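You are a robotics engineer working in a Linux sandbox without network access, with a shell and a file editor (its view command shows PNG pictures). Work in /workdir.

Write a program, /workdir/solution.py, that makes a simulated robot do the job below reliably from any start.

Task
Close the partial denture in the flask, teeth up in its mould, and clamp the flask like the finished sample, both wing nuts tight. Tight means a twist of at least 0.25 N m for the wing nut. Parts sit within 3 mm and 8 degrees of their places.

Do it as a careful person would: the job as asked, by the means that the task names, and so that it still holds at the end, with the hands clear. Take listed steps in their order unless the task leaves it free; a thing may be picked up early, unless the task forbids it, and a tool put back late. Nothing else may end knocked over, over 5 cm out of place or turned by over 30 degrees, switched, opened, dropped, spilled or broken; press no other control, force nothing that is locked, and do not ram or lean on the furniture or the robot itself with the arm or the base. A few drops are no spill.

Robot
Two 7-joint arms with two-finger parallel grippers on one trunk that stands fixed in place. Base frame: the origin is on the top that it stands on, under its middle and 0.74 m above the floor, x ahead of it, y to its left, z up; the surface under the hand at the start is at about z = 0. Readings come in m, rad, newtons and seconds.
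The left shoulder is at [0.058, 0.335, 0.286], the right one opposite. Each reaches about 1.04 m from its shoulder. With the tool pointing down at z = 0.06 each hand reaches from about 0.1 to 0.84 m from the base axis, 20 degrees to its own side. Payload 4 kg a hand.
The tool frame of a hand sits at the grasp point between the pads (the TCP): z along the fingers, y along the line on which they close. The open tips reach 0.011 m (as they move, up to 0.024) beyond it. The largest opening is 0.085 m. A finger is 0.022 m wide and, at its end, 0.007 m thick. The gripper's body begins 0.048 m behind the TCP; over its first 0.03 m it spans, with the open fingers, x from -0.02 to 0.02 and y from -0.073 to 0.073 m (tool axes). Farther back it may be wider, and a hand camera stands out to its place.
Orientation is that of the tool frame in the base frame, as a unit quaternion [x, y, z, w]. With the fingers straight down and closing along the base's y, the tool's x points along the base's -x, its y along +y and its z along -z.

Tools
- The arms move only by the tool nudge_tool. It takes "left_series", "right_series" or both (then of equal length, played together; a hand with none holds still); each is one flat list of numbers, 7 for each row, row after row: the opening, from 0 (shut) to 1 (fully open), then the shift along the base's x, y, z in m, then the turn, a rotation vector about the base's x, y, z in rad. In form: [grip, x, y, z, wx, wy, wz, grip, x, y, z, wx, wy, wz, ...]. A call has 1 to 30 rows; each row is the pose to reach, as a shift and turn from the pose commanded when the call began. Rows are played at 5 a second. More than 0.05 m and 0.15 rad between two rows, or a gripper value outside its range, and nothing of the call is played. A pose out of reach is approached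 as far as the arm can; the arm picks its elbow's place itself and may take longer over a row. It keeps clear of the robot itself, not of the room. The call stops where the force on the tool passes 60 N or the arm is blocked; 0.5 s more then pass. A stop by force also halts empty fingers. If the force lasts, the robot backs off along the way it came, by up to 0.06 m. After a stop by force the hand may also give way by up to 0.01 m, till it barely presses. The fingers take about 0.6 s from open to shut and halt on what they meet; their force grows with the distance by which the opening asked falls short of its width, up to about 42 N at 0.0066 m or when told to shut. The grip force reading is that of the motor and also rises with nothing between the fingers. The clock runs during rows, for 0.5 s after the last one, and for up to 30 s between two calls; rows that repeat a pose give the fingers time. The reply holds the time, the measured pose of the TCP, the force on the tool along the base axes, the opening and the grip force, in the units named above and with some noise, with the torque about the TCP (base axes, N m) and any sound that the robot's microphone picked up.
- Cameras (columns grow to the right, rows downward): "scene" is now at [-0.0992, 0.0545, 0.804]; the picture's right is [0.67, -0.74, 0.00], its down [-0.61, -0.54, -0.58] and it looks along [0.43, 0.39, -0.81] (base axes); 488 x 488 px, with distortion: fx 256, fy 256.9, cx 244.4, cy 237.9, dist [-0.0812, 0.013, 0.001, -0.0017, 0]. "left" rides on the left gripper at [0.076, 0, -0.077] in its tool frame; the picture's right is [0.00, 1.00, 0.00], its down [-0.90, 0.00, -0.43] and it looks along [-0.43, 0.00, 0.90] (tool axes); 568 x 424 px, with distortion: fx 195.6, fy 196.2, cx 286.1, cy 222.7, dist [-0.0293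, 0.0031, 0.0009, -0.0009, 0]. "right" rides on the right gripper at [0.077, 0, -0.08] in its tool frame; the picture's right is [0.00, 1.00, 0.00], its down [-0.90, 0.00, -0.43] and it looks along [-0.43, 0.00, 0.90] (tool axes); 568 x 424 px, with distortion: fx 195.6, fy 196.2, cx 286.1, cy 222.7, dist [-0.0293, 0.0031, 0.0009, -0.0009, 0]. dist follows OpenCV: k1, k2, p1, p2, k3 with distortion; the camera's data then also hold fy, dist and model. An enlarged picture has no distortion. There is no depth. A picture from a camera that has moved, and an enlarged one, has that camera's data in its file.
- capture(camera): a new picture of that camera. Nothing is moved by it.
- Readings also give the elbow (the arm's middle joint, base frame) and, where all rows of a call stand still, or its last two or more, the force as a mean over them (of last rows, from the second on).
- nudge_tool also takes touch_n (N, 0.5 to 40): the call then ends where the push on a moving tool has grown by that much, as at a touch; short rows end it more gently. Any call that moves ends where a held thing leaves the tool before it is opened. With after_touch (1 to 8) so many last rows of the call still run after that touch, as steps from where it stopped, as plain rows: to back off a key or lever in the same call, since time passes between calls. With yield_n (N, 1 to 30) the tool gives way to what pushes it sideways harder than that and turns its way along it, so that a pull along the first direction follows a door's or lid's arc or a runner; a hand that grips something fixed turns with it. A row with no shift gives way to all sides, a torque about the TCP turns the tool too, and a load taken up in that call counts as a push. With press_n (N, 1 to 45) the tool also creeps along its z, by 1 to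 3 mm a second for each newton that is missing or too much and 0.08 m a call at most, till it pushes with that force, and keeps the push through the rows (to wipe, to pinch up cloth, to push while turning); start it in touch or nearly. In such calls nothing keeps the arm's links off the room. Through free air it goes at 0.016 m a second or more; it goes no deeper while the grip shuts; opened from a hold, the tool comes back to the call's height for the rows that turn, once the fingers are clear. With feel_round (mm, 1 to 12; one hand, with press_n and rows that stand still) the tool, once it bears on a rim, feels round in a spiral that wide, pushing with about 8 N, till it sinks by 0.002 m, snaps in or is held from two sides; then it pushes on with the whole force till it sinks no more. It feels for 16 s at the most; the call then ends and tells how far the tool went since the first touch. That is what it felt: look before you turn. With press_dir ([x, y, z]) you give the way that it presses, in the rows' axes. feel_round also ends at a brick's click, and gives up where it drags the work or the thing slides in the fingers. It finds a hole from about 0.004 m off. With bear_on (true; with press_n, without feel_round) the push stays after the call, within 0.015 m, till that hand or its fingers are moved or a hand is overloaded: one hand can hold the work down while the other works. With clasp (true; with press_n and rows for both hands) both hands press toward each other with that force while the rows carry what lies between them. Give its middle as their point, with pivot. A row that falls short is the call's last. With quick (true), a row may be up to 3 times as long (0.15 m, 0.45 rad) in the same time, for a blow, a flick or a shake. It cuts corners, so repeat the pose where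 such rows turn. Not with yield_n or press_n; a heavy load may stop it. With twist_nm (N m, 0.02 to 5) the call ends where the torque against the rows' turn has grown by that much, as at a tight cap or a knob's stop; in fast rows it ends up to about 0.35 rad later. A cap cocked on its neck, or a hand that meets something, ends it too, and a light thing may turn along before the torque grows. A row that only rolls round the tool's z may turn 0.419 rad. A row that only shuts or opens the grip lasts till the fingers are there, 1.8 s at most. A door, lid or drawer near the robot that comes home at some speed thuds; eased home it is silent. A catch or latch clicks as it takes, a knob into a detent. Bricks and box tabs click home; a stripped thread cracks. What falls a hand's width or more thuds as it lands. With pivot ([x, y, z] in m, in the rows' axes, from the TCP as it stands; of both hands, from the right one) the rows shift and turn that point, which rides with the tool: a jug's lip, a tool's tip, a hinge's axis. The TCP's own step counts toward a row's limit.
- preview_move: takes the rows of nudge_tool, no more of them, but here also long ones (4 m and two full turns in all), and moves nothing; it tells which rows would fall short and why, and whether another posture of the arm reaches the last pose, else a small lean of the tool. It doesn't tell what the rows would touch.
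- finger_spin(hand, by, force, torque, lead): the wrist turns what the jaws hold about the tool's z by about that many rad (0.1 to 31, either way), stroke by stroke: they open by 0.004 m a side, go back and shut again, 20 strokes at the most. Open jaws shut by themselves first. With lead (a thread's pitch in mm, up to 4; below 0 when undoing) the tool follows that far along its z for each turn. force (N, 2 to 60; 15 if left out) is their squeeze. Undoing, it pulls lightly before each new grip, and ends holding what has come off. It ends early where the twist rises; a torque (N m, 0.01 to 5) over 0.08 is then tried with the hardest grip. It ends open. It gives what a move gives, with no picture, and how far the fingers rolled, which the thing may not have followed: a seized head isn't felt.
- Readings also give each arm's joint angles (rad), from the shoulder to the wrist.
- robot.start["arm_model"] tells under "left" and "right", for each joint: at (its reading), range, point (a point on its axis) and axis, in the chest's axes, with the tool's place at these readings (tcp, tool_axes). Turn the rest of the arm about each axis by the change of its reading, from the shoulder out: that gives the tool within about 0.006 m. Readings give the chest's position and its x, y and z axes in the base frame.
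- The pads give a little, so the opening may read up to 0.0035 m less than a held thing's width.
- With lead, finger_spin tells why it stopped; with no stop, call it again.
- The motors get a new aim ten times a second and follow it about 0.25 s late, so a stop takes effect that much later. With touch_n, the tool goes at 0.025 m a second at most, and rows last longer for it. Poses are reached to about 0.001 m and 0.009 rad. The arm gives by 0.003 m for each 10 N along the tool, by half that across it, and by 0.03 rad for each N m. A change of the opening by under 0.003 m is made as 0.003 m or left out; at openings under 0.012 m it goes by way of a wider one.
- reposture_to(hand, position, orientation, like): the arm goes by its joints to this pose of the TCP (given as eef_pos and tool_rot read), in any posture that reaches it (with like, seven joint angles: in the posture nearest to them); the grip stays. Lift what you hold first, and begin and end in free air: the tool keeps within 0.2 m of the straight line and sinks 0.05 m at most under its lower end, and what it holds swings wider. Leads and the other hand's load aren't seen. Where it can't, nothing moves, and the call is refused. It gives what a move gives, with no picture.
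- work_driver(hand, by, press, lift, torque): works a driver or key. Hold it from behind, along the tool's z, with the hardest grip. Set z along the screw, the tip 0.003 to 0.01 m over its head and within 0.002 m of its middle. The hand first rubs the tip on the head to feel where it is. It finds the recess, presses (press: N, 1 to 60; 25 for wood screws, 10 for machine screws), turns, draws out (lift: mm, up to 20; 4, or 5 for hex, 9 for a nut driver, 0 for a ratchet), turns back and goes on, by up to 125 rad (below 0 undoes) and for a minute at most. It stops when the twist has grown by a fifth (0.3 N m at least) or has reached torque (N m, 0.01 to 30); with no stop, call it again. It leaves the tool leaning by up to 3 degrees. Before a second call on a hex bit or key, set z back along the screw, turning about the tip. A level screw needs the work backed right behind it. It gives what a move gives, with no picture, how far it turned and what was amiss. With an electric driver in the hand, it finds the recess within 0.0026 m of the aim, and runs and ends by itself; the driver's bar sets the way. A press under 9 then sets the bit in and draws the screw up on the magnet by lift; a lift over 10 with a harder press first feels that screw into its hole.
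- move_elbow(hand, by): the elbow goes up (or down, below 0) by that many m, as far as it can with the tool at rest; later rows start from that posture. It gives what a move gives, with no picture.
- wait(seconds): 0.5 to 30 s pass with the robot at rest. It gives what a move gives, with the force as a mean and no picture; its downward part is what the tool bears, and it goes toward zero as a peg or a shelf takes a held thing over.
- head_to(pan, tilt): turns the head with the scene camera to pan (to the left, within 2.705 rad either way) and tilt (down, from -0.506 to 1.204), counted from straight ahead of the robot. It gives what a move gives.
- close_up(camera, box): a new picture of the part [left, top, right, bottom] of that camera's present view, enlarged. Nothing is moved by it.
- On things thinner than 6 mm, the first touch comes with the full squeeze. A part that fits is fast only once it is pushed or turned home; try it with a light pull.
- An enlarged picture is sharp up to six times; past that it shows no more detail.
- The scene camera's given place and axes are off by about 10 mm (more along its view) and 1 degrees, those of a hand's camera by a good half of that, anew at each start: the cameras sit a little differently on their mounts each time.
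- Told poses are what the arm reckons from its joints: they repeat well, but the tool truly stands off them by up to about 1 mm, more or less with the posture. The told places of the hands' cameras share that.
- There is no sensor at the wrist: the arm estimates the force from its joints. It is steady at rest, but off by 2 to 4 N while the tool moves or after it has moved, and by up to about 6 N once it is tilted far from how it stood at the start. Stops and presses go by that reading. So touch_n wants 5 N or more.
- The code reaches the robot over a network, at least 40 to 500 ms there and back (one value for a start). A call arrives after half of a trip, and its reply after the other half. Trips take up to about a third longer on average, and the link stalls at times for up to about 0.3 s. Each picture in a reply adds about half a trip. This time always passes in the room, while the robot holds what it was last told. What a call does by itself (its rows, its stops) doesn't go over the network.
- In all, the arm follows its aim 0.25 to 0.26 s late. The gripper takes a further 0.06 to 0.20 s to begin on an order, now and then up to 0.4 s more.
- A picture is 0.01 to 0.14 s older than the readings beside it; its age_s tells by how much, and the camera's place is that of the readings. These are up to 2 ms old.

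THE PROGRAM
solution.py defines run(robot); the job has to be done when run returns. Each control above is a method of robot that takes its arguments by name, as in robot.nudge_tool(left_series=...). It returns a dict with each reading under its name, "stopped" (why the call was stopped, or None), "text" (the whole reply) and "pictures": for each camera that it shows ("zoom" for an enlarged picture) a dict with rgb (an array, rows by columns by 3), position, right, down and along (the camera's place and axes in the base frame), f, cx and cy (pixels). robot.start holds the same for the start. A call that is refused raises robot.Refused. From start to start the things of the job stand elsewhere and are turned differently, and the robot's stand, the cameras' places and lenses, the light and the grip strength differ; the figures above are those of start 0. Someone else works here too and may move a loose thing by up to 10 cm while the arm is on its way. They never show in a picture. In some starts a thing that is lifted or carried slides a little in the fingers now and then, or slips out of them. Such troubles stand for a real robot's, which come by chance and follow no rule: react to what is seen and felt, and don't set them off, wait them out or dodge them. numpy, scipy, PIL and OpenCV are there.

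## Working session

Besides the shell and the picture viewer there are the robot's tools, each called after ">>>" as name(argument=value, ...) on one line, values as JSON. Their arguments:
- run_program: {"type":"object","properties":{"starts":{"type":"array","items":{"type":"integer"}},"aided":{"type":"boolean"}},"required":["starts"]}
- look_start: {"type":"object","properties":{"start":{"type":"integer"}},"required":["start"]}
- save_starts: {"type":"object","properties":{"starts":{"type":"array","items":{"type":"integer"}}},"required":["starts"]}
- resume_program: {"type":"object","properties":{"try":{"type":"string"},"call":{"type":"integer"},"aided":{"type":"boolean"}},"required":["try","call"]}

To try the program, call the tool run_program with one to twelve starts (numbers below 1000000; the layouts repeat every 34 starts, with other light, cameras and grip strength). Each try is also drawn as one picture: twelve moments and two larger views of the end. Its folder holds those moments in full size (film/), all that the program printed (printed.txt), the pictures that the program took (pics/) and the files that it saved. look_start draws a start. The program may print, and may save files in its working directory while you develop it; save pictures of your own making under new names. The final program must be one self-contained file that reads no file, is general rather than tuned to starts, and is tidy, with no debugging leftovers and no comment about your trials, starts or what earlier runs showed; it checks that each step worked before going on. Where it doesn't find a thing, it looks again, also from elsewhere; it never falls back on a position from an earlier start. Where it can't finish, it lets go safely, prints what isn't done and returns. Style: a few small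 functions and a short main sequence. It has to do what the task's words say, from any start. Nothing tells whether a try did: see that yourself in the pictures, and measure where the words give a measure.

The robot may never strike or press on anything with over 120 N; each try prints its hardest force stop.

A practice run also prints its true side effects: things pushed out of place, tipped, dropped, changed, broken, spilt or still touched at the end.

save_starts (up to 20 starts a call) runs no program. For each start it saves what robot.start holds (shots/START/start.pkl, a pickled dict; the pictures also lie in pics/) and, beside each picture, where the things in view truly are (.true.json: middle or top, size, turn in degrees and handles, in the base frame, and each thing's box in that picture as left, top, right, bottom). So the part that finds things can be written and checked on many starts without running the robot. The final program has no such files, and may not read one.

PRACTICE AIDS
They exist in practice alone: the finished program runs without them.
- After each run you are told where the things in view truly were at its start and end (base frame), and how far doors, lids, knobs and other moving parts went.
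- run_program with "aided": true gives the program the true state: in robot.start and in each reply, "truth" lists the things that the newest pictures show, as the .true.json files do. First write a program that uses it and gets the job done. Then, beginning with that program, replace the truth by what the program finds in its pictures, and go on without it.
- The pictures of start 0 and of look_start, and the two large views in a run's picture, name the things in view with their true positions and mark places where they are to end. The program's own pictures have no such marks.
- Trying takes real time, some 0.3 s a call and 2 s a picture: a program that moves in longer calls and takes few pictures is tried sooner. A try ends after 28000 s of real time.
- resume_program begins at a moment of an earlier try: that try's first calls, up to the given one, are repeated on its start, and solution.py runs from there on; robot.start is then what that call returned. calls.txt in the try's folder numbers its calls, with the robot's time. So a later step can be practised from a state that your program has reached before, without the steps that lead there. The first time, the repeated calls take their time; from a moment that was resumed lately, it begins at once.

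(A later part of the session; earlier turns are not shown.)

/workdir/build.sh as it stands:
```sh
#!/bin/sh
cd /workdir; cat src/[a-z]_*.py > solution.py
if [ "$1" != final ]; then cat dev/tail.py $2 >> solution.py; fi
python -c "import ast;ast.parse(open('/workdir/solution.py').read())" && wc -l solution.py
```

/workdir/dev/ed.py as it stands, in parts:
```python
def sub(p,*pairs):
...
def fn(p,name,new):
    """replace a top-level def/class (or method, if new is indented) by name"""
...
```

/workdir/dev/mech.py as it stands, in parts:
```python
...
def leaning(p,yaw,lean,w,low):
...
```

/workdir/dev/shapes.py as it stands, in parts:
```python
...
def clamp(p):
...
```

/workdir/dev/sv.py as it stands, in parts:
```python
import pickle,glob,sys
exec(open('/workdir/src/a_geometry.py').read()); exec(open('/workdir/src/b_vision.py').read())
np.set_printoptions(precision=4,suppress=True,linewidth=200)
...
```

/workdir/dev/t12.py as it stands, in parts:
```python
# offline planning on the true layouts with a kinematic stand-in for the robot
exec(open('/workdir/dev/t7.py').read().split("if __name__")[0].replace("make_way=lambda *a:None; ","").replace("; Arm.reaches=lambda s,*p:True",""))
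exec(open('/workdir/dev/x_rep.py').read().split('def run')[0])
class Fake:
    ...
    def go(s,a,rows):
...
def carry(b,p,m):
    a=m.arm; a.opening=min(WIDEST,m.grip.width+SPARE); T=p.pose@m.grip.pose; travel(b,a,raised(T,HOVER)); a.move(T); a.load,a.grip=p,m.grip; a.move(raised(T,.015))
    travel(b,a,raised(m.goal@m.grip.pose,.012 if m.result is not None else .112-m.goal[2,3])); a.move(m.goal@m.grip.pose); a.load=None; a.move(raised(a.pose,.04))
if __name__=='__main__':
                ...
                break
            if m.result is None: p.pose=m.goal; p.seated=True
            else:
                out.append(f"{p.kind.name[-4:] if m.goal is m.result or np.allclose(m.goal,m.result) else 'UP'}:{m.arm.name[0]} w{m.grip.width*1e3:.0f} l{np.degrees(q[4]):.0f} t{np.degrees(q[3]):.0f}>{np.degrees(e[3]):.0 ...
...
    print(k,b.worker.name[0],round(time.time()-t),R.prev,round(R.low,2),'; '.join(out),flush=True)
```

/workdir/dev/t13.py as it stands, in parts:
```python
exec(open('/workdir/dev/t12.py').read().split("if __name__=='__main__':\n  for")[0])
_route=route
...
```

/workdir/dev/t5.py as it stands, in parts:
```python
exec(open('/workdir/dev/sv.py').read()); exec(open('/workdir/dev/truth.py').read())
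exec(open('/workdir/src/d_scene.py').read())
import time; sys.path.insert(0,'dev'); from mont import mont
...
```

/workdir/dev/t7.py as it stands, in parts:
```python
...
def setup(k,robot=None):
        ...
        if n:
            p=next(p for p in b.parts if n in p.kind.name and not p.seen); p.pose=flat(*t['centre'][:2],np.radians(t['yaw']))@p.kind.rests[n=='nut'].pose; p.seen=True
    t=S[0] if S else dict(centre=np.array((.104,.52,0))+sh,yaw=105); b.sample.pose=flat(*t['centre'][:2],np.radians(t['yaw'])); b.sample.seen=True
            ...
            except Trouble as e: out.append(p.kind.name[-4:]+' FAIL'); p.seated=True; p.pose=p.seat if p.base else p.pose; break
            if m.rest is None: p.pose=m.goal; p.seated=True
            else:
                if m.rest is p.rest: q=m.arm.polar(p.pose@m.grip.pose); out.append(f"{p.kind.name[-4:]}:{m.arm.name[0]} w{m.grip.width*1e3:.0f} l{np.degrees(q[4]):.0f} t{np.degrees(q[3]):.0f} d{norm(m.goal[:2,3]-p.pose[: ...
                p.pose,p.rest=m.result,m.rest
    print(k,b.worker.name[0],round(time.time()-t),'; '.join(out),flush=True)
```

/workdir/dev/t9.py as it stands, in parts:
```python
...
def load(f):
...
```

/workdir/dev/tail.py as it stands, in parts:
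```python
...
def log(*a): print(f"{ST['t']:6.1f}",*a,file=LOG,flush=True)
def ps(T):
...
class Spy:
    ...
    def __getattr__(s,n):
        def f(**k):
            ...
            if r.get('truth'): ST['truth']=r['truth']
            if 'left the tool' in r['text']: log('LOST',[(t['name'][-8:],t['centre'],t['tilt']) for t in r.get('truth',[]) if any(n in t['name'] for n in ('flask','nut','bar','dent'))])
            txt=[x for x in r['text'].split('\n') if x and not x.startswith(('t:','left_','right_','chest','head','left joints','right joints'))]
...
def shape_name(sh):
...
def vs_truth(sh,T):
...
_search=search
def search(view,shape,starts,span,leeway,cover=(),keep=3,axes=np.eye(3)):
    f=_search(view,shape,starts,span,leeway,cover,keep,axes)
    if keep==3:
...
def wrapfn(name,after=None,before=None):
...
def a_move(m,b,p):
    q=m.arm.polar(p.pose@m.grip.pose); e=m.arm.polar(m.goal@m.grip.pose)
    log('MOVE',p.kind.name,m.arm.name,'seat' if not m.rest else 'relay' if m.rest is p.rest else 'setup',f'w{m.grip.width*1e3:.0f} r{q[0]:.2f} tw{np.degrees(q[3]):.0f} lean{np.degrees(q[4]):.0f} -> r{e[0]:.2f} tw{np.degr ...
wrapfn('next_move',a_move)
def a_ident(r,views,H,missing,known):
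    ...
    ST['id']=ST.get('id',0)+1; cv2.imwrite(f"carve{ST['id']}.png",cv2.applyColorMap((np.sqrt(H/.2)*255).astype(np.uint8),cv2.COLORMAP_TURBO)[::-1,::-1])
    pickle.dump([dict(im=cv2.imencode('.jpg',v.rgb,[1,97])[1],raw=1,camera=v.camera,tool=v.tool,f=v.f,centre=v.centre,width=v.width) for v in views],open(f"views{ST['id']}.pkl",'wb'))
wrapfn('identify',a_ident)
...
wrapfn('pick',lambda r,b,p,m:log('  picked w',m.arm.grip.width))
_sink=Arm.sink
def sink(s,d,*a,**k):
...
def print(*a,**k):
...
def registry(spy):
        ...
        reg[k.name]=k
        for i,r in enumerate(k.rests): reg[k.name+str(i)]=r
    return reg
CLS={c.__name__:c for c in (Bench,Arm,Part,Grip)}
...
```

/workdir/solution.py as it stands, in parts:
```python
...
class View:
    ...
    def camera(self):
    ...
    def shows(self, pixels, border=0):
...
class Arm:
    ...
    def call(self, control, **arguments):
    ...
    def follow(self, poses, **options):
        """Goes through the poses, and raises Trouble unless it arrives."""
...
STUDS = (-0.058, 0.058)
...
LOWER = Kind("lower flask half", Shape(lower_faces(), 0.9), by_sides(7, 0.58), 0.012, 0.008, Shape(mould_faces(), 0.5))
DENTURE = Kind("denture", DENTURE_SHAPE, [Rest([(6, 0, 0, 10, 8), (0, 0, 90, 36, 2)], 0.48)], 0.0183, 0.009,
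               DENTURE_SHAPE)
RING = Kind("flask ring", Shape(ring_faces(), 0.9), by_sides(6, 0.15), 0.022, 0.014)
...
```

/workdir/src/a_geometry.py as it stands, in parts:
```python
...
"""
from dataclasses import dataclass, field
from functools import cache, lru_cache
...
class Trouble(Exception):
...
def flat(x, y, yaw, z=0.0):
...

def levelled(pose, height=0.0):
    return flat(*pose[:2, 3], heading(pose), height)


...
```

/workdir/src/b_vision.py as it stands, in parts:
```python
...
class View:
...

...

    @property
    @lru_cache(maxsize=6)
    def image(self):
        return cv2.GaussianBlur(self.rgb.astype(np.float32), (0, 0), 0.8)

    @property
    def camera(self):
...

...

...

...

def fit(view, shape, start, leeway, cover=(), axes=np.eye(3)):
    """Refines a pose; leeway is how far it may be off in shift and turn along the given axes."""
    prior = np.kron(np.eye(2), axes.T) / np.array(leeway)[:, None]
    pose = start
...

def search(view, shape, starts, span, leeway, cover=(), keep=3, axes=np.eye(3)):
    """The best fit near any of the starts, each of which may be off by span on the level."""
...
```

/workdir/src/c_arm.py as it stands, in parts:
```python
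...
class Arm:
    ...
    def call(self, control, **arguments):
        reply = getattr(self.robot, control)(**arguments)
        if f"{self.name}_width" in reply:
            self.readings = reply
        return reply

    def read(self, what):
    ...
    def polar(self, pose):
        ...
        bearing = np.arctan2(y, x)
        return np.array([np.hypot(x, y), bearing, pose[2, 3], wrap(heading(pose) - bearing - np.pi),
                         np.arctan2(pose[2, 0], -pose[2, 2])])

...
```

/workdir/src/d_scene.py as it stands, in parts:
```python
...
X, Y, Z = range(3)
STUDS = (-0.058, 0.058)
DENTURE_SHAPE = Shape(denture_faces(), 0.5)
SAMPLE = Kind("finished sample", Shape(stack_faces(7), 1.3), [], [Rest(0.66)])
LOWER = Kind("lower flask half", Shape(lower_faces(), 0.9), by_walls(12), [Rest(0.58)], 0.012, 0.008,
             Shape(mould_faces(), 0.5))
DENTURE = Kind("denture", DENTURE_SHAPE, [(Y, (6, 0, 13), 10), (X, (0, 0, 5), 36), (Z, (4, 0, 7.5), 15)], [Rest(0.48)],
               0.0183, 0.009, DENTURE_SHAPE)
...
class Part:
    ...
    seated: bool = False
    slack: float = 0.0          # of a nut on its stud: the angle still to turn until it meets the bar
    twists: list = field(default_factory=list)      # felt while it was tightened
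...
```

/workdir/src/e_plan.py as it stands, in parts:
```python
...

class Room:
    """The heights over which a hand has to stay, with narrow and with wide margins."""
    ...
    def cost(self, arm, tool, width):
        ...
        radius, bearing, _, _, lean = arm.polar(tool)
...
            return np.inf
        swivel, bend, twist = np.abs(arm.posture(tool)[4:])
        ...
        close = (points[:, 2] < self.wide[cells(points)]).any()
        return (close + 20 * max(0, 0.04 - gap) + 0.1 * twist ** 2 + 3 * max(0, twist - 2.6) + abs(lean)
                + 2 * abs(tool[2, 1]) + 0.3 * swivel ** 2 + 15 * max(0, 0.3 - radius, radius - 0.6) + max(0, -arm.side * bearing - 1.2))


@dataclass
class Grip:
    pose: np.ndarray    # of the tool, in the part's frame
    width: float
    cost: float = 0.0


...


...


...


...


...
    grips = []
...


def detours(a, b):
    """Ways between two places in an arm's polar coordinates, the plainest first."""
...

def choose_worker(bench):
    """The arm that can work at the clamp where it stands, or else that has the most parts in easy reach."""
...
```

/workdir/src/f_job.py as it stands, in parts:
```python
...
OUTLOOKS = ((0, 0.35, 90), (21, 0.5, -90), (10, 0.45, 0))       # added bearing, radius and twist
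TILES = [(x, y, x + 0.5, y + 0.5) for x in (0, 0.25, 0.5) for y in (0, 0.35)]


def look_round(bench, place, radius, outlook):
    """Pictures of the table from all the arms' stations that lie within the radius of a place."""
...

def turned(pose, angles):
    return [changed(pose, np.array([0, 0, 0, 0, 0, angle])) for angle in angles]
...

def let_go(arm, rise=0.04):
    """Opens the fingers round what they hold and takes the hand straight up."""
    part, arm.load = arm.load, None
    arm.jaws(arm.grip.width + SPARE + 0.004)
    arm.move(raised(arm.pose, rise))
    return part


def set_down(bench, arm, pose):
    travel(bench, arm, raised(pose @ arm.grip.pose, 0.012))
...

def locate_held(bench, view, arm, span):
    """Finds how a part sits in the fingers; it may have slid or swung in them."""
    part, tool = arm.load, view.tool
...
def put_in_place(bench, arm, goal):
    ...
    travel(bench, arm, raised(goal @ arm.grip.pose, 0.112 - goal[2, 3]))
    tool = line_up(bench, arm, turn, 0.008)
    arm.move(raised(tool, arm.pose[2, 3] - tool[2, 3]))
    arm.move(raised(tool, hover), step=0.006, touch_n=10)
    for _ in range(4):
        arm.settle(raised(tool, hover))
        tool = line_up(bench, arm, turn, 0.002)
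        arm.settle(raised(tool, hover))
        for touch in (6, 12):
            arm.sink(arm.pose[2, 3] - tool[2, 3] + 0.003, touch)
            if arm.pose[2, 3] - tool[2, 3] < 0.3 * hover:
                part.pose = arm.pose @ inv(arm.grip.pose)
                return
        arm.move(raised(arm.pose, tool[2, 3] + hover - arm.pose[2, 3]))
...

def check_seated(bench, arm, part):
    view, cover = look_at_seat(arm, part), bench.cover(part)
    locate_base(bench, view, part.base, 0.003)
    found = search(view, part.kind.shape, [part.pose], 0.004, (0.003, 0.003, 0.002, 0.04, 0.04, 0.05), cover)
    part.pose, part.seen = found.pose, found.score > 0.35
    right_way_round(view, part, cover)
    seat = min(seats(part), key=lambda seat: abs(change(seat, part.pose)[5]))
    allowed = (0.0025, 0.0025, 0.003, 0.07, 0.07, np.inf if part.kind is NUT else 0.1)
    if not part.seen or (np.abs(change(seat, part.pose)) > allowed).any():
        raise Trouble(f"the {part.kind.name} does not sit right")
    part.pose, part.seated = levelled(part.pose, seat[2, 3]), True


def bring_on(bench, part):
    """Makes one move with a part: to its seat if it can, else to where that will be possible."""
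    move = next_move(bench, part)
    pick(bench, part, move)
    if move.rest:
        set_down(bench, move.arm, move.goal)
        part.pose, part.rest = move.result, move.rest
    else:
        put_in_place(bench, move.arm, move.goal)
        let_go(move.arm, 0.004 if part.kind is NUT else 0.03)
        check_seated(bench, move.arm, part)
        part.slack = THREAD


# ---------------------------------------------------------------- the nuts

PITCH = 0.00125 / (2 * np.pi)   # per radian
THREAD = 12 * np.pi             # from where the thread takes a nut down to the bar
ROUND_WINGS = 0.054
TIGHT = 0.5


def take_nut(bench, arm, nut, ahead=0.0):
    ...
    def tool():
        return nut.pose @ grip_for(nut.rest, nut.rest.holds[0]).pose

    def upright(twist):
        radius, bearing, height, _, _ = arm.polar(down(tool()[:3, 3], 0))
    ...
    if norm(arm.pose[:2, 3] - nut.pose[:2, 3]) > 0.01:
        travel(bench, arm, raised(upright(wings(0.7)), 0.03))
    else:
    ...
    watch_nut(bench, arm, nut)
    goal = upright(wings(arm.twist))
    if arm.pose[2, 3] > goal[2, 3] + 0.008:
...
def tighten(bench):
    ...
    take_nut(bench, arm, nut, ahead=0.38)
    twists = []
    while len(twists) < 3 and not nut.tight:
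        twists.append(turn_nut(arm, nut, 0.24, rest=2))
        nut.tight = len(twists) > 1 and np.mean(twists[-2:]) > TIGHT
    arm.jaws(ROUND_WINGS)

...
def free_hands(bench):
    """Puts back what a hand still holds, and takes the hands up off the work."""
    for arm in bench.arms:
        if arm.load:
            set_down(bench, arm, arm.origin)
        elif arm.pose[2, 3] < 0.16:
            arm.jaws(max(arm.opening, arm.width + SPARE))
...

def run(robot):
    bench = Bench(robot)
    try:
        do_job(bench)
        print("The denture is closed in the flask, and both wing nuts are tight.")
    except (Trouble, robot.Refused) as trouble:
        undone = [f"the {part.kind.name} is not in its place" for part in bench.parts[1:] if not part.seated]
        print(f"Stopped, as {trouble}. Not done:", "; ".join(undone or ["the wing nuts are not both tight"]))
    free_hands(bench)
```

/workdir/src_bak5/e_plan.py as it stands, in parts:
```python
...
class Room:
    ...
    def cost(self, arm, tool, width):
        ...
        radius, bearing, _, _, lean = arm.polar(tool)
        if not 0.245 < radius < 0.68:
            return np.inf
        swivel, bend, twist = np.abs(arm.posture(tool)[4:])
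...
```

```bash
cd /workdir && (python dev/t9.py runs/028_start*/views1.pkl > /tmp/t9.txt 2>&1 &) ; cat > /tmp/e.py <<'EOF'
exec(open('dev/ed.py').read())
s=open('src/e_plan.py').read()
a=s.index('def grip_for'); b=s.index('def detours')
s=s[:a]+'''def grip_for(lying, hold, flip=1, lean=0.0, cost=0.0):
    """The grip from above on a part that lies squarely on the table."""
    axis, point, width = hold
    x, y, z = apply(lying, np.array(point) / 1000)
    across = flip * lying[:2, axis]
    pads = down((x, y, max(z, 0.007) + 0.006 * abs(np.sin(lean))), np.arctan2(-across[0], across[1]), lean)
    return Grip(inv(lying) @ pads @ frame((0, 0, 0.005 - fingertip(width / 1000))), width / 1000, cost)


def all_grips(kind, lying):
    holds = [hold for hold in kind.holds if abs(lying[2, hold[0]]) < 0.5]
    return [grip_for(lying, hold, flip, lean, 0.4 * min(i, 3)) for i, hold in enumerate(holds) for flip in (1, -1)
            for lean in np.radians((0, -20, -40, 15, 30, 45, 60))]


def seating_grips(kind):
    return [grip_for(frame(), kind.holds[0], flip) for flip in (1, -1)]


def tipping(kind, lying, grip):
    """Where a part that has been turned up in this grip can be let go, so that it tips onto its foot."""
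    angle = np.radians(65 if lying[2, 2] < -0.5 else 20)
    return min((resting(kind.shape, sign * angle * grip.pose[:3, 1]) for sign in (1, -1)), key=lambda pose: (pose @ grip.pose)[2, 2])


def tipping_grips(kind, lying):
    """The grips with which a part that is not upright can be set up; the best first."""
    grips = []
    for grip in (grip for grip in all_grips(kind, lying) if abs(grip.pose[2, 1]) < 0.5):
        taking, leaving = lying @ grip.pose, tipping(kind, lying, grip) @ grip.pose
        if leaving[2, 2] < -0.2 and all(apply(tool, hand_points(grip.width))[:, 2].min() > 0.001 for tool in (taking, leaving)):
            grips.append(Grip(grip.pose, grip.width, 0.65 * np.arccos(-leaving[2, 2]) ** 2 + 15 * max(0, 0.07 - leaving[2, 3])))
    return sorted(grips, key=lambda grip: grip.cost + np.arccos(np.clip(-(lying @ grip.pose)[2, 2], -1, 1)))


'''+s[b:]
a=s.index('@dataclass\nclass Move'); b=s.index('def choose_worker')
s=s[:a]+'''@dataclass
class Move:
    """An arm takes a part with a grip and lets it go at the goal."""
    arm: Arm
    grip: Grip
    goal: np.ndarray
    result: np.ndarray = None       # where it should then lie on the table; None if the goal is its seat


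def load_points(part, grip):
    return apply(inv(grip.pose), part.kind.shape.points[::12])


def first_possible(bench, room, part, arms, grips, moves):
    """The first move that an arm can really make; moves(arm, grip) gives the choices."""
    takes = list(product(arms, grips))
    costs = [room.cost(arm, part.pose @ grip.pose, grip.width) + grip.cost for arm, grip in takes]
    for i in [i for i in np.argsort(costs) if costs[i] < np.inf][:14]:
        arm, grip = takes[i]
        options = list(islice(moves(arm, grip), 4))
        if not options:
            continue
        make_way(bench, arm)
        there = route(room, arm, part.pose @ grip.pose)
        for move in options if there else ():
            if route(room, arm, move.goal @ grip.pose, load_points(part, grip), before=there):
                return move
    return None


def seating_moves(bench, part):
    around = bench.room(without=[part, *bench.stack])

    def moves(arm, grip):
        costs = [(around.cost(arm, seat @ grip.pose, grip.width), seat) for seat in part.seats]
        return (Move(arm, grip, seat) for cost, seat in sorted(costs, key=lambda c: c[0]) if cost < np.inf)
    return moves


def can_work(room, arm, clamp):
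    """Whether an arm can fill the clamp and turn both nuts where it stands."""
    radii, bearings = np.array([arm.polar(down(apply(clamp, (x, 0, 0)), 0))[:2] for x in STUDS]).T
    if radii.min() < 0.26 or radii.max() > 0.63 or (arm.side * bearings).min() < -1.3:
        return False
    tools = [arm.pose_at(r, b, 0.1, twist, 0) for r, b in zip(radii, bearings) for twist in np.linspace(-2.1, 2.1, 7)]
    tools += [clamp @ down((0, 0, 0.037), yaw) for yaw in (0, np.pi)]
    return (post_gap(np.array([apply(tool, hand_points(0.06)) for tool in tools])) > 0.02
            and all(room.cost(arm, tool, 0.05) < np.inf for tool in tools))


def spots(bench, room, part, lying):
    """Free places where the part, lying so, is handy for the working arm; the nearest first."""
    arm, outline = bench.worker, apply(lying, part.kind.shape.points[::6])
    onward = seating_grips(part.kind) if upright(lying) else tipping_grips(part.kind, lying)[:2]
    places = [arm.column + radius * np.array([np.cos(bearing), np.sin(bearing)])
              for radius in np.arange(0.3, 0.57, 0.035) for bearing in arm.side * np.arange(-1.2, 2.2, 0.035 / radius)]
    places.sort(key=lambda p: norm(p - part.pose[:2, 3]) + 0.3 * norm(p - bench.clamp.pose[:2, 3]))

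    def handy(tool, width):
        return room.cost(arm, tool, width) < 0.35 + abs(arm.polar(tool)[4])

    for place in (p for p in places if bench.table[cells(p)] and not room.generous[cells(p)]):
        for level in (flat(*place, yaw) for yaw in np.radians(range(0, 360, 20))):
            under = cells(apply(level, outline))
            if bench.table[under].all() and not room.generous[under].any():
                if can_work(room, arm, level) if part is bench.clamp else any(
                        handy(level @ lying @ grip.pose, grip.width) for grip in onward):
                    yield level


def table_moves(bench, room, part, result, release=None):
    """The moves to free spots at which the part ends up lying as told; release(grip) is how it is let go."""
    free = list(islice(spots(bench, room, part, result), 1500))

    def moves(arm, grip):
        goal, start, tried = release(grip) if release else result, arm.polar(part.pose @ grip.pose), list(part.former)
        costs = [room.cost(arm, tool, grip.width) + norm((arm.polar(tool) - start) * (2, 0.8, 0, 0.1, 0))
                 for tool in (level @ goal @ grip.pose for level in free)]
        for level in (free[i] for i in np.argsort(costs) if costs[i] < np.inf):
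            if all(norm(change(level @ result, other) * (10, 10, 0, 1, 1, 1)) > 1 for other in tried):
                tried.append(level @ result)
                yield Move(arm, grip, level @ goal, level @ result)
    return moves


def next_move(bench, part):
    """The move that does most for a part: to its seat, else setting it up, else to a handier spot."""
    room, kind, lying = bench.room(without=[part]), part.kind, attitude(part.kind.shape, part.pose)
    move = None
    if not upright(lying):
        moves = table_moves(bench, room, part, frame(), lambda grip: tipping(kind, lying, grip))
        move = first_possible(bench, room, part, bench.arms, tipping_grips(kind, lying), moves)
    elif part is not bench.clamp:
        move = first_possible(bench, room, part, [bench.worker], seating_grips(kind), seating_moves(bench, part))
    if not move:
        part.former.append(part.pose)
        move = first_possible(bench, room, part, bench.arms, all_grips(kind, lying), table_moves(bench, room, part, lying))
    if not move:
        raise Trouble(f"no way was found to move the {kind.name}")
    return move


'''+s[b:]
open('src/e_plan.py','w').write(s)
sub('e_plan.py',"        if not 0.245 < radius < 0.68:\n","        if not 0.245 < radius < 0.68 or abs(tool[2, 1]) > 0.5:\n",
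"3 * max(0, twist - 2.6) + abs(lean)\n                + 0.3 * swivel ** 2 +","3 * max(0, twist - 2.6) + abs(lean)\n                + 2 * abs(tool[2, 1]) + 0.3 * swivel ** 2 +")
sub('dev/t7.py',"p.rest=p.kind.rests[n=='nut']; p.pose=flat(*t['centre'][:2],np.radians(t['yaw']))@p.rest.pose","p.pose=flat(*t['centre'][:2],np.radians(t['yaw']))@p.kind.rests[n=='nut'].pose")
sub('dev/t12.py',".012 if m.rest else",".012 if m.result is not None else","if m.rest is None:","if m.result is None:","if m.rest is p.rest else","if m.goal is m.result or np.allclose(m.goal,m.result) else","p.pose,p.rest=m.result,m.rest","p.pose=m.result")
EOF
python /tmp/e.py; cat > dev/t16.py <<'EOF'
import pickle,glob
exec(''.join(open(f).read() for f in sorted(glob.glob('/workdir/src/[a-e]_*.py'))))
for k in (NUT,DENTURE,LID,RING,LOWER):
    for turn in ((90,0,0),(0,90,0),(180,0,0)):
        L=attitude(k.shape,frame(turn=np.radians(turn))); G=tipping_grips(k,L); f=lambda T:round(np.degrees(np.arctan2(T[2,0],-T[2,2])))
        print(k.name,turn,len(G),[(round(g.width*1e3),f(L@g.pose),f(tipping(k,L,g)@g.pose),round((tipping(k,L,g)@g.pose)[2,3]*1e3),round(g.cost,1)) for g in G[:5]])
EOF
python dev/t16.py; python dev/t12.py 0 9 13 20 25; cat /tmp/t9.txt
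```

```text
wing nut (90, 0, 0) 12 [(40, 30, -40, 36, np.float64(0.8)), (40, -40, 30, 38, np.float64(0.7)), (40, 45, -25, 39, np.float64(0.6)), (40, -20, 50, 34, np.float64(1.0)), (40, 30, -40, 32, np.float64(0.9))]
wing nut (0, 90, 0) 6 [(17, 30, -40, 28, np.float64(0.9)), (17, -40, 30, 30, np.float64(0.8)), (17, 45, -25, 31, np.float64(0.7)), (17, -20, 50, 25, np.float64(1.2)), (17, 60, -10, 33, np.float64(0.6))]
wing nut (180, 0, 0) 6 [(17, -40, 75, 19, np.float64(1.9)), (17, -40, 75, 19, np.float64(1.9)), (40, -40, 75, 16, np.float64(1.9)), (40, -40, 75, 16, np.float64(1.9)), (40, -40, 75, 16, np.float64(1.9))]
denture (90, 0, 0) 2 [(36, 45, -25, 25, np.float64(0.8)), (36, 60, -10, 27, np.float64(0.7))]
denture (0, 90, 0) 6 [(10, 30, -40, 32, np.float64(0.9)), (10, -40, 30, 34, np.float64(0.7)), (10, 45, -25, 35, np.float64(0.6)), (10, -20, 50, 29, np.float64(1.1)), (10, 60, -10, 37, np.float64(0.5))]
denture (180, 0, 0) 2 [(10, -40, 75, 29, np.float64(1.7)), (10, -40, 75, 18, np.float64(1.9))]
flask lid (90, 0, 0) 18 [(78, 30, -40, 33, np.float64(0.9)), (78, -40, 30, 35, np.float64(0.7)), (78, -20, 50, 32, np.float64(1.1)), (78, 45, -25, 35, np.float64(0.6)), (78, 30, -40, 26, np.float64(1.0))]
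flask lid (0, 90, 0) 18 [(56, 30, -40, 43, np.float64(0.7)), (56, -40, 30, 45, np.float64(0.6)), (56, 45, -25, 46, np.float64(0.5)), (56, -20, 50, 41, np.float64(0.9)), (56, 30, -40, 32, np.float64(0.9))]
flask lid (180, 0, 0) 14 [(56, 60, -55, 61, np.float64(0.7)), (56, 60, -55, 61, np.float64(0.7)), (56, -40, 75, 57, np.float64(1.3)), (56, -40, 75, 57, np.float64(1.3)), (56, -40, 75, 38, np.float64(1.6))]
flask ring (90, 0, 0) 18 [(78, 30, -40, 35, np.float64(0.8)), (78, -40, 30, 36, np.float64(0.7)), (78, -20, 50, 33, np.float64(1.0)), (78, 45, -25, 36, np.float64(0.6)), (78, 30, -40, 27, np.float64(1.0))]
flask ring (0, 90, 0) 18 [(56, 30, -40, 47, np.float64(0.7)), (56, -40, 30, 49, np.float64(0.5)), (56, 45, -25, 49, np.float64(0.4)), (56, -20, 50, 45, np.float64(0.9)), (56, 30, -40, 36, np.float64(0.8))]
flask ring (180, 0, 0) 14 [(56, 60, -55, 67, np.float64(0.6)), (56, 60, -55, 67, np.float64(0.6)), (56, -40, 75, 63, np.float64(1.2)), (56, -40, 75, 63, np.float64(1.2)), (78, -40, 75, 42, np.float64(1.5))]
lower flask half (90, 0, 0) 18 [(78, 30, -40, 36, np.float64(0.8)), (78, -40, 30, 37, np.float64(0.7)), (78, -20, 50, 34, np.float64(1.0)), (78, 45, -25, 37, np.float64(0.6)), (78, 30, -40, 28, np.float64(0.9))]
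lower flask half (0, 90, 0) 18 [(56, 30, -40, 48, np.float64(0.7)), (56, -40, 30, 49, np.float64(0.5)), (56, 45, -25, 50, np.float64(0.4)), (56, -20, 50, 46, np.float64(0.9)), (56, 30, -40, 37, np.float64(0.8))]
lower flask half (180, 0, 0) 14 [(56, 60, -55, 67, np.float64(0.6)), (56, 60, -55, 67, np.float64(0.6)), (56, -40, 75, 63, np.float64(1.2)), (56, -40, 75, 63, np.float64(1.2)), (78, -40, 75, 42, np.float64(1.5))]
0 l 11 51 0.35 ture:l w10 l-20 t-8>31 d7;  bar:r w22 l15 t16>-5 d16; UP:l w40 l-0 t-73>-121 d19; UP:l w40 l-20 t-4>130 d24
9 r 8 48 0.37 ring:r w78 l-20 t-17>31 d13;  bar:l w22 l-0 t15>8 d11; UP:r w40 l-0 t-130>-134 d14; UP:r w40 l-40 t4>-107 d32
13 r 9 56 0.38 lamp:r w8 l-20 t-23>-83 d30;  lid:l w56 l-0 t39>6 d18;  bar:l w22 l-0 t35>6 d10; UP:l w40 l-40 t-139>-5 d9; UP:r w40 l-0 t-141>-134 d11
20 l 26 156 0.43 lamp:l w8 l-20 t103>-93 d26; half:r w78 l-0 t66>7 d29; UP:r w40 l-40 t-24>8 d67;  nut:r w18 l-40 t21>-58 d54; UP:l w40 l-20 t-44>117 d14
25 l 10 50 0.35 half:l w56 l-20 t-0>-43 d15;  lid:l w56 l-20 t-13>16 d11;  bar:l w22 l-40 t16>-36 d28; UP:l w40 l-20 t-11>121 d20; UP:l w40 l30 t141>52 d32
028_start0/views1.pkl 32 30s lamp 4/0.61 | half 4/0.70 | ture 4/0.57 | ring 4/0.57 |  lid 4/0.65 |  bar 3/0.60 |  nut 5/0.59 |  nut 6/0.44 | mple 3/0.42
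028_start10/views1.pkl 16 26s lamp 1/0.56 | half 1/0.76 | ture 2/0.64 | ring 1/0.61 |  lid 1/0.70 |  bar 5/0.41 |  nut 1/0.63 |  nut 2/0.60 | mple MISSING [(4, 0.47)]
```

```bash
cd /workdir && cat > /tmp/e.py <<'EOF'
exec(open('dev/ed.py').read())
sub('a_geometry.py',"from dataclasses import","from contextlib import suppress\nfrom dataclasses import",
'''def levelled(pose''','''def leaning(tool):
    return np.arctan2(tool[2, 0], -tool[2, 2])


def levelled(pose''')
sub('c_arm.py',"""wrap(heading(pose) - bearing - np.pi),
                         np.arctan2(pose[2, 0], -pose[2, 2])])""","wrap(heading(pose) - bearing - np.pi), leaning(pose)])",
"""        reply = getattr(self.robot, control)(**arguments)
""","""        try:
            reply = getattr(self.robot, control)(**arguments)
        except self.robot.Refused as refusal:
            raise Trouble(f"{control} was refused ({refusal})") from refusal
""")
sub('d_scene.py',"(X, (0, 0, 5), 36)","(X, (0, 0, 8), 36)",
'''    @property
    def seats(self):''','''    @property
    def tight(self):
        return sum(self.twists[-2:]) > 2 * TIGHT or sum(self.twists[-5:]) > 5 * 0.75 * TIGHT

    @property
    def seats(self):''',"STUDS = (-0.058, 0.058)\n","STUDS = (-0.058, 0.058)\nTIGHT = 0.5     # N m; twice what is asked, as the readings are noisy\n")
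sub('e_plan.py',"""3 * max(0, twist - 2.6) + abs(lean)
""","""3 * max(0, twist - 2.6) + lean_cost(lean)
""","class Room:",'''def lean_cost(lean):
    """A negative lean brings the camera down toward the table, and costs more."""
    return abs(lean) + 2 * max(0, -lean - 0.36)


class Room:''',"0.35 + abs(arm.polar(tool)[4])","0.35 + lean_cost(leaning(tool))",
"    elif part is not bench.clamp:\n","    elif part is not bench.clamp and np.allclose(part.pose, levelled(part.pose), atol=0.001):\n",
"""if leaving[2, 2] < -0.2 and all(apply(tool, hand_points(grip.width))[:, 2].min() > 0.001 for tool in (taking, leaving)):
            grips.append(Grip(grip.pose, grip.width, 0.65 * np.arccos(-leaving[2, 2]) ** 2 + 15 * max(0, 0.07 - leaving[2, 3])))
    return sorted(grips, key=lambda grip: grip.cost + np.arccos(np.clip(-(lying @ grip.pose)[2, 2], -1, 1)))""",
"""if all(abs(leaning(tool)) < 1.35 and apply(tool, hand_points(grip.width))[:, 2].min() > 0.001 for tool in (taking, leaving)):
            grips.append(Grip(grip.pose, grip.width, 0.65 * lean_cost(leaning(leaving)) ** 2 + 15 * max(0, 0.07 - leaving[2, 3])))
    return sorted(grips, key=lambda grip: grip.cost + lean_cost(leaning(lying @ grip.pose)))""")
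J='f_job.py'
sub(J,"""            make_way(bench, arm)
            travel(bench, arm, pose)
            if not arm.calibrated:
                arm.calibrate()
            arm.jaws(WIDEST)
            views += [arm.picture(size * tile) for tile in TILES]
""","""            if go_to_look(bench, arm, pose):
                views += [arm.picture(size * tile) for tile in TILES]
""","def look_round(",'''def go_to_look(bench, arm, pose):
    """Brings a hand's camera to a pose; tells whether it could."""
    try:
        make_way(bench, arm)
        travel(bench, arm, pose)
    except Trouble:
        return False
    if not arm.calibrated:
        arm.calibrate()
    if arm.opening != WIDEST:
        arm.jaws(WIDEST)
    return True


def look_round(''',"def turned(",'''def look_closely(bench, part):
    """Looks from all round at where a part was last, and finds it however it lies; tells whether it is there."""
    shape, place = part.kind.shape, part.pose[:3, 3] * (1, 1, 0)
    arm = min(bench.arms, key=lambda arm: abs(norm(place[:2] - arm.column) - 0.45) - 0.1 * (arm is bench.worker))
    radius, bearing = arm.polar(down(place, 0))[:2]
    poses = [arm.pose_at(np.clip(radius, 0.32, 0.58), bearing, 0.21, twist, 0) @ frame((0.04, 0, 0))
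             for twist in np.copysign(2.3, arm.twist) * np.linspace(1, -1, 4)]
    views = [arm.look(place + np.c_[circle(NEARBY + 0.02), np.zeros(20)]) for pose in poses if go_to_look(bench, arm, pose)]
    places = np.array([(place + step)[:2] for step in level_shifts(NEARBY, 0.005) if norm(step) < NEARBY])
    places = places[((grown(carve(views), 0.021) > 0) & (bench.others == 0))[cells(places)]]
    if len(views) < 2 or not len(places):
        return False
    found = find_anyhow(views, shape, places, bench.near(part, 0.3))
    if found.score < 0.1:
        return False
    lying = attitude(shape, found.pose)
    square = levelled(found.pose @ inv(lying)) @ lying
    on_table = np.abs(apply(square, shape.points) - apply(found.pose, shape.points))[:, 2].max() < 0.003
    part.pose, part.seen, part.lead = square if on_table else found.pose, True, 0.0
    return True


def find_again(bench):
    """Finds the parts that have slipped or been moved."""
    for part in bench.parts:
        if not part.seen and (part is bench.clamp or not look_closely(bench, part)):
            bench.clamp.kind = stack(len(bench.stack) - 1)
            try:
                find_missing(bench, part.pose[:2, 3], (0.3, 0.62, 2))
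            finally:
                bench.clamp.kind = stack(0)
            if part is not bench.clamp:
                look_closely(bench, part)


def turned(''',"TILES = [","NEARBY = 0.125      # how far from its last place a lost part is sought at first\nTILES = [",
"\nTIGHT = 0.5\n","\n")
fn('e_plan.py','cover','''
    def near(self, part, radius):
        return [other for other in self.things if other is not part and other.seen
                and norm(other.pose[:2, 3] - part.pose[:2, 3]) < radius]

    def cover(self, part):
        """The meshes of the other parts nearby, which may hide this one."""
        return [other.mesh for other in self.near(part, 0.2)]
''')
fn(J,'pick','''
def backed(tool, height):
    """The tool drawn back upward, square to the line on which the fingers close."""
    return shifted(tool, height * unit((0, 0, 1) - tool[2, 1] * tool[:3, 1]))


def hover_over(bench, part, move):
    if not move.arm.calibrated:
        move.arm.calibrate()
    move.arm.opening = min(WIDEST, move.grip.width + SPARE)
    travel(bench, move.arm, backed(part.pose @ move.grip.pose, HOVER))


def pick(bench, part, move):
    arm, grip, expected = move.arm, move.grip, part.pose
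    locate(bench, arm, part)
    if norm(change(expected, part.pose)[3:]) > 1:
        raise Trouble(f"the {part.kind.name} lies the other way round")
    tool = part.pose @ grip.pose
    arm.move(backed(tool, HOVER - 0.025))
    arm.move(tool, step=0.006, touch_n=9)
    arm.settle(tool)
    arm.jaws(0)
    if abs(arm.width - grip.width) > 0.004:
        raise Trouble(f"the fingers did not close on the {part.kind.name}")
    arm.load, arm.grip = part, Grip(inv(part.pose) @ arm.pose, arm.width)
    arm.move(raised(arm.pose, 0.015), step=0.008)
''')
fn(J,'let_go','''
def let_go(arm, rise=0.04):
    """Opens the fingers round what they hold and takes the hand straight up."""
    part, arm.load = arm.load, None
    part.pose = arm.pose @ inv(arm.grip.pose)
    arm.jaws(arm.grip.width + SPARE + 0.004)
    arm.move(raised(arm.pose, rise))
''')
fn(J,'set_down','''
def set_down(bench, move):
    """Puts the held part on the table; unless it is sure how it then lies, it is to be looked for."""
    arm, part = move.arm, move.arm.load
    travel(bench, arm, raised(move.goal @ arm.grip.pose, 0.012))
    arm.sink(0.0135)
    let_go(arm)
    part.pose, part.seen = move.result, upright(move.goal) or (part.kind is NUT and abs(move.goal[2, 1]) > 0.9)


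def put_aside(bench, arm):
    """Frees a hand of its load: on a free spot if there is a way to one, else right below."""
    part, room = arm.load, bench.room(without=[arm.load])
    part.pose = arm.pose @ inv(arm.grip.pose)
    for move in islice(table_moves(bench, room, part, attitude(part.kind.shape, part.pose))(arm, arm.grip), 4):
        if route(room, arm, move.goal @ arm.grip.pose, load_points(part, arm.grip)):
            return set_down(bench, move)
    arm.sink(part.points[:, 2].min())
    part.seen = False
    let_go(arm)
''')
fn(J,'locate_held','''
def locate_held(bench, view, arm):
    """Finds how a part sits in the fingers: as it was taken, or else slid down or swung in them."""
    part, tool, cover = arm.load, view.tool, bench.cover(arm.load)
    found = search(view, part.kind.shape, [part.pose], 0.003, (0.003, 0.0005, 0.00002, 0.005, 0.005, 0.02), cover, tool)
    starts = [tool @ frame((0, 0, 0.012 + slide), (0, swing, 0)) @ frame((0, 0, -0.012)) @ inv(arm.grip.pose)
              for swing, slide in product(np.linspace(-0.3, 0.3, 7), np.linspace(0, 0.009, 7))]
    slid = search(view, part.kind.shape, starts, 0.0003, (0.00005, 0.0005, 0.002, 0.005, 0.02, 0.02), cover, tool)
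    if slid.score > found.score + (0.08 if norm(change(part.pose, found.pose)[:3]) < 0.0016 else -0.04):
        found = slid
    if found.score < 0.33:
        raise Trouble(f"the {part.kind.name} does not sit in the fingers as it should")
    part.pose, arm.grip = found.pose, Grip(inv(found.pose) @ tool, arm.grip.width)
''')
sub(J,"locate_held(bench, view, arm, span)\n    locate_base(bench, view, part.base, 1.5 * span)","locate_held(bench, view, arm)\n    locate_base(bench, view, part.base, span)",
"line_up(bench, arm, turn, 0.008)","line_up(bench, arm, turn, 0.012)",
"""    for _ in range(4):
        arm.settle(raised(tool, hover))
        tool = line_up(bench, arm, turn, 0.002)
""","""    for attempt, aside in enumerate((0, 0.001, -0.001, 0, 0.002, -0.002)):
        arm.settle(raised(tool, hover))
        tool = line_up(bench, arm, turn, 0.003) @ frame((aside, 0, 0))
""","""< 0.3 * hover:
                part.pose = arm.pose @ inv(arm.grip.pose)
                return""","""< 0.0018 + 0.0003 * attempt:
                return""")
sub('b_vision.py',"def fit(view, shape, start, leeway, cover=(), axes=np.eye(3)):","def fit(view, shape, start, leeway, cover=(), axes=np.eye(4)):",
"np.kron(np.eye(2), axes.T)","np.kron(np.eye(2), axes[:3, :3].T)","cover=(), keep=3, axes=np.eye(3)):","cover=(), axes=np.eye(4), keep=3):")
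fn(J,'check_seated','''
def check_seated(bench, arm, part):
    """Looks at a part together with its seat, and notes whether it sits right."""
    view, cover = look_at_seat(arm, part), bench.cover(part)
    locate_base(bench, view, part.base, 0.004)
    found = search(view, part.kind.shape, [part.pose], 0.004, (0.003, 0.003, 0.002, 0.04, 0.04, 0.05), cover)
    part.pose, part.seen = found.pose, found.score > 0.35
    right_way_round(view, part, cover)
    seat = min(part.seats, key=lambda seat: abs(change(seat, part.pose)[5]))
    allowed = (0.0025, 0.0025, 0.003, 0.06, 0.06, np.inf if part.kind is NUT else 0.1)
    if part.seen and (np.abs(change(seat, part.pose)) < allowed).all():
        part.pose, part.seated = levelled(part.pose, seat[2, 3]), True
''')
fn(J,'bring_on','''
def bring_on(bench, part):
    """Makes one move with a part: to its seat if it can, else to where that will be possible."""
    move = next_move(bench, part)
    hover_over(bench, part, move)
    if part.base and upright(part.pose) and norm(change(part.seat, part.pose)[:3]) < 0.005:
        check_seated(bench, move.arm, part)
    if part.seated:
        return
    pick(bench, part, move)
    if move.result is not None:
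        return set_down(bench, move)
    put_in_place(bench, move.arm, move.goal)
    let_go(move.arm, 0.004 if part.kind is NUT else 0.03)
    check_seated(bench, move.arm, part)
    if not part.seated:
        part.seen = False
        raise Trouble(f"the {part.kind.name} does not sit right")
''')
sub('d_scene.py',"slack: float = 0.0          # of a nut on its stud: the angle still to turn until it meets the bar","slack: float = 12 * np.pi   # of a nut on its stud: the angle still to turn until it meets the bar")
sub(J,"THREAD = 12 * np.pi             # from where the thread takes a nut down to the bar\n","",
"grip_for(nut.rest, nut.rest.holds[0]).pose","seating_grips(NUT)[0].pose","    def upright(twist):","    def twisted(twist):","raised(upright(wings(0.7)), 0.03)","raised(twisted(wings(0.7)), 0.03)","goal = upright(wings(arm.twist))","goal = twisted(wings(arm.twist))",
"""    twists = []
    while len(twists) < 3 and not nut.tight:
        twists.append(turn_nut(arm, nut, 0.24, rest=2))
        nut.tight = len(twists) > 1 and np.mean(twists[-2:]) > TIGHT
""","""    for _ in range(3):
        if not nut.tight:
            nut.twists.append(turn_nut(arm, nut, 0.24, rest=2))
""","            set_down(bench, arm, arm.origin)\n","            put_aside(bench, arm)\n","Puts back what","Puts down what")
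fn(J,'repeat','''
def repeat(bench, step, until, tries=8):
    """Repeats a step until its aim is met; after a trouble it frees the hands and looks for lost parts."""
    troubles = 0
    for _ in range(40):
        try:
            if troubles:
                free_hands(bench)
            if bench.worker:
                find_again(bench)
            if until():
                return
            step()
        except Trouble as trouble:
            troubles += 1
            print("Trouble:", trouble)
            if troubles == tries:
                raise
    raise Trouble("the work does not get on")
''')
fn(J,'run','''
def run(robot):
    bench = Bench(robot)
    try:
        do_job(bench)
        print("The denture is closed in the flask, and both wing nuts are tight.")
    except Trouble as trouble:
        undone = [f"the {part.kind.name} is not in its place" for part in bench.parts[1:] if not part.seated]
        print(f"Stopped, as {trouble}. Not done:", "; ".join(undone or ["the wing nuts are not both tight"]))
    with suppress(Trouble):
        free_hands(bench)
        for arm in bench.arms:
            make_way(bench, arm)
''')
T='dev/tail.py'
sub(T,"def search(view,shape,starts,span,leeway,cover=(),keep=3,axes=np.eye(3)):\n    f=_search(view,shape,starts,span,leeway,cover,keep,axes)","def search(view,shape,starts,span,leeway,cover=(),axes=np.eye(4),keep=3):\n    f=_search(view,shape,starts,span,leeway,cover,axes,keep)",
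"'seat' if not m.rest else 'relay' if m.rest is p.rest else 'setup'","'seat' if m.result is None else 'relay' if np.allclose(m.goal,m.result) else 'setup'",
"        for i,r in enumerate(k.rests): reg[k.name+str(i)]=r\n","",
"dict(im=cv2.imencode('.jpg',v.rgb,[1,97])[1],raw=1,","dict(im=cv2.imencode('.jpg',v.rgb,[1,97])[1],arm=v.arm.name,",
"log('LOST',[(t['name'][-8:],t['centre'],t['tilt']) for t in r.get('truth',[]) if any(n in t['name'] for n in ('flask','nut','bar','dent'))])","log('LOST')",
"_sink=Arm.sink","""def a_any(r,views,shape,places,known):
    ST['any']=n=ST.get('any',0)+1; ims=[]
    log(f'ANY{n}',shape_name(shape),len(views),len(places),f'{r.score:.2f}',ps(r.pose),vs_truth(shape,r.pose),f"(real {time.time()-ST['t0']:.0f}s)")
    pickle.dump((shape_name(shape),places,[(k.kind.name,k.pose) for k in known],ST['truth'],[dict(im=cv2.imencode('.jpg',v.rgb,[1,97])[1],arm=v.arm.name,camera=v.camera,tool=v.tool,f=v.f,centre=v.centre,width=v.width) for v in views]),open(f'any{n}.pkl','wb'))
    for v in views:
        im=v.rgb[:,:,::-1].copy(); ims.append(im)
        for q in v.pixels(apply(r.pose,shape.points[visible_edges(v,shape,r.pose,[k.mesh for k in known],400)])): cv2.circle(im,tuple(np.round(q*8).astype(int)),4,(0,255,0),-1,cv2.LINE_AA,3)
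    cv2.imwrite(f'any{n}.jpg',np.hstack([cv2.resize(i,(568,424)) for i in ims]))
wrapfn('find_anyhow',a_any)
_sink=Arm.sink""")
EOF
python /tmp/e.py && grep -n "level_shifts(span" src/b_vision.py; python dev/t16.py | cut -c1-170 | sed 's/np.float64//g' | grep -E "nut \(90|dent|lid"; cat /tmp/t9.txt | grep -c . ; grep MISSING /tmp/t9.txt; grep -h -E "denture 0\.[0-9]+ \[[-0-9. ]* 3[0-4]\.[0-9] " runs/02[69]*/log.txt | cut -c1-120
```

```text
141:def level_shifts(span, step):
150:    shifts, found = level_shifts(span, step), []
wing nut (90, 0, 0) 12 [(40, -20, 50, 34, (1.0)), (40, -20, 50, 30, (1.1)), (40, 45, -25, 39, (0.7)), (40, 60, -10, 41, (0.5)), (4
denture (90, 0, 0) 5 [(36, -20, 50, 22, (1.2)), (36, 45, -25, 28, (0.9)), (36, 60, -10, 29, (0.6)), (36, -40, 30, 27, (0.8)), (36,
denture (0, 90, 0) 6 [(10, -20, 50, 29, (1.1)), (10, 45, -25, 35, (0.7)), (10, 60, -10, 37, (0.5)), (10, 0, 70, 23, (1.7)), (10, -
denture (180, 0, 0) 2 [(10, -40, 75, 29, (1.7)), (10, -40, 75, 18, (1.9))]
flask lid (90, 0, 0) 18 [(78, -20, 50, 32, (1.1)), (78, -20, 50, 24, (1.2)), (78, -20, 50, 24, (1.2)), (78, 45, -25, 35, (0.8)), (
flask lid (0, 90, 0) 18 [(56, -20, 50, 41, (0.9)), (56, 45, -25, 46, (0.6)), (56, 60, -10, 47, (0.4)), (56, -20, 50, 30, (1.1)), (
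flask lid (180, 0, 0) 14 [(56, -40, 75, 57, (1.3)), (56, -40, 75, 57, (1.3)), (56, -40, 75, 38, (1.6)), (56, -40, 75, 38, (1.6)), 
11
028_start10/views1.pkl 16 26s lamp 1/0.56 | half 1/0.76 | ture 2/0.64 | ring 1/0.61 |  lid 1/0.70 |  bar 5/0.41 |  nut 1/0.63 |  nut 2/0.60 | mple MISSING [(4, 0.47)]
028_start3/views1.pkl 16 15s lamp 2/0.50 | half 2/0.66 | ture 1/0.56 | ring 1/0.56 |  lid 2/0.69 |  bar 1/0.65 |  nut 2/0.54 |  nut MISSING [(3, 0.32), (3, 0.54), (1, -0.06), (1, -0.02)] | mple 0/0.46
 182.8   o009 denture 0.57 [429.2 599.6 33.3 | -179.2 5.5 -0.5] err [-1.6  1.5  0.9] yaw -0 tilt 6
 187.6   o010 denture 0.65 [429.0 599.4 33.4 | -179.2 5.6 -0.4] err [-1.7  1.4  1. ] yaw -0 tilt 6
 214.9   o013 denture 0.63 [428.4 601.0 31.4 | -179.1 0.7 -0.1] err [-1.7  0.9  1.1] yaw -0 tilt 0
 211.8   o008 denture 0.72 [519.3 401.4 31.1 | 90.4 -0.3 -0.2] err [-0.7 -0.6  0.8] yaw 0 tilt 0
 228.2   o010 denture 0.77 [449.7 624.4 31.0 | 101.3 -0.4 0.0] err [ 0.7 -0.7  0.7] yaw 0 tilt 0
 186.2   o009 denture 0.68 [427.9 600.1 31.2 | -179.2 0.6 -0.1] err [-1.1  1.1  0.9] yaw -0 tilt 0
 155.1   o009 denture 0.66 [353.5 385.5 31.5 | -93.5 -2.3 -0.3] err [-0.4 -0.2  1.2] yaw 1 tilt 0
```

```bash
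cd /workdir && cat > dev/x_drop.py <<'EOF'

# ======== fault injection: drop each part once on its way, and skip the turning of the nuts
import random
RND=random.Random(os.getcwd()); DROPPED=set(); _travel=travel
def travel(bench,arm,goal):
    p=arm.load
    if p and p.base and id(p) not in DROPPED and norm((goal@inv(arm.grip.pose))[:2,3]-p.seat[:2,3])<.01:
        DROPPED.add(id(p)); path=route(bench.room([p]),arm,goal,load_points(p,arm.grip))
        if path:
            d=RND.choice((0,.02,.04,.06,.08,.11)); k=next(i for i,q in enumerate(path) if norm(q[:2,3]-goal[:2,3])<=d+1e-4)
            k=min(max(k,1),len(path)-1); path=path+path[-1:]*2; log('DROP',p.kind.name,d,ps(path[k]@inv(arm.grip.pose)))
            if k>20: arm.follow(path[:k-10]); path=path[k-10:]; k=10
            rows=[[min(1,(arm.grip.width+.012)/WIDEST) if i>=k else 0,*change(arm.pose,q)] for i,q in enumerate(path[:k+3])]
            arm.call('nudge_tool',**{arm.name+'_series':[float(v) for r in rows for v in r]}); arm.jaws(0)
            log('  still held?',arm.width)
    return _travel(bench,arm,goal)
def run_down(bench,nut): nut.slack=0; bench.worker.jaws(.054)
def tighten(bench):
    for n in bench.nuts: n.twists=[1,1]
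EOF
cat > dev/t17.py <<'EOF'
exec(open('/workdir/dev/t9.py').read().split("if __name__")[0])
V=load('runs/030_start5/views1.pkl')
for kind,c in ((LID,(.45,.405)),(NUT,(.528,.441))):
    c=np.r_[c,0]; vs=sorted([v for v in V if v.shows(v.pixels(c),50)],key=lambda v:norm(v.camera[:3,3]-c))[:4]; t=time.time()
    places=np.array([(c+s)[:2] for s in level_shifts(.05,.005)])
    f=find_anyhow(vs,kind.shape,places,[]); print(kind.name,len(vs),len(places),round(f.score,2),f.pose[:3,3]*1e3,Rot.from_matrix(f.pose[:3,:3]).as_euler('ZYX',degrees=True),round(time.time()-t))
EOF
python dev/t17.py; ./build.sh dev dev/x_drop.py; python -m pyflakes solution.py 2>/dev/null | head
```

```text
flask lid 4 441 0.22 [450.  404.2  -0.6] [73.1  0.2 -1.4] 16
wing nut 4 441 0.1 [529.  429.6   9.3] [  7.6  -1.1 -93.7] 18
1837 solution.py
```

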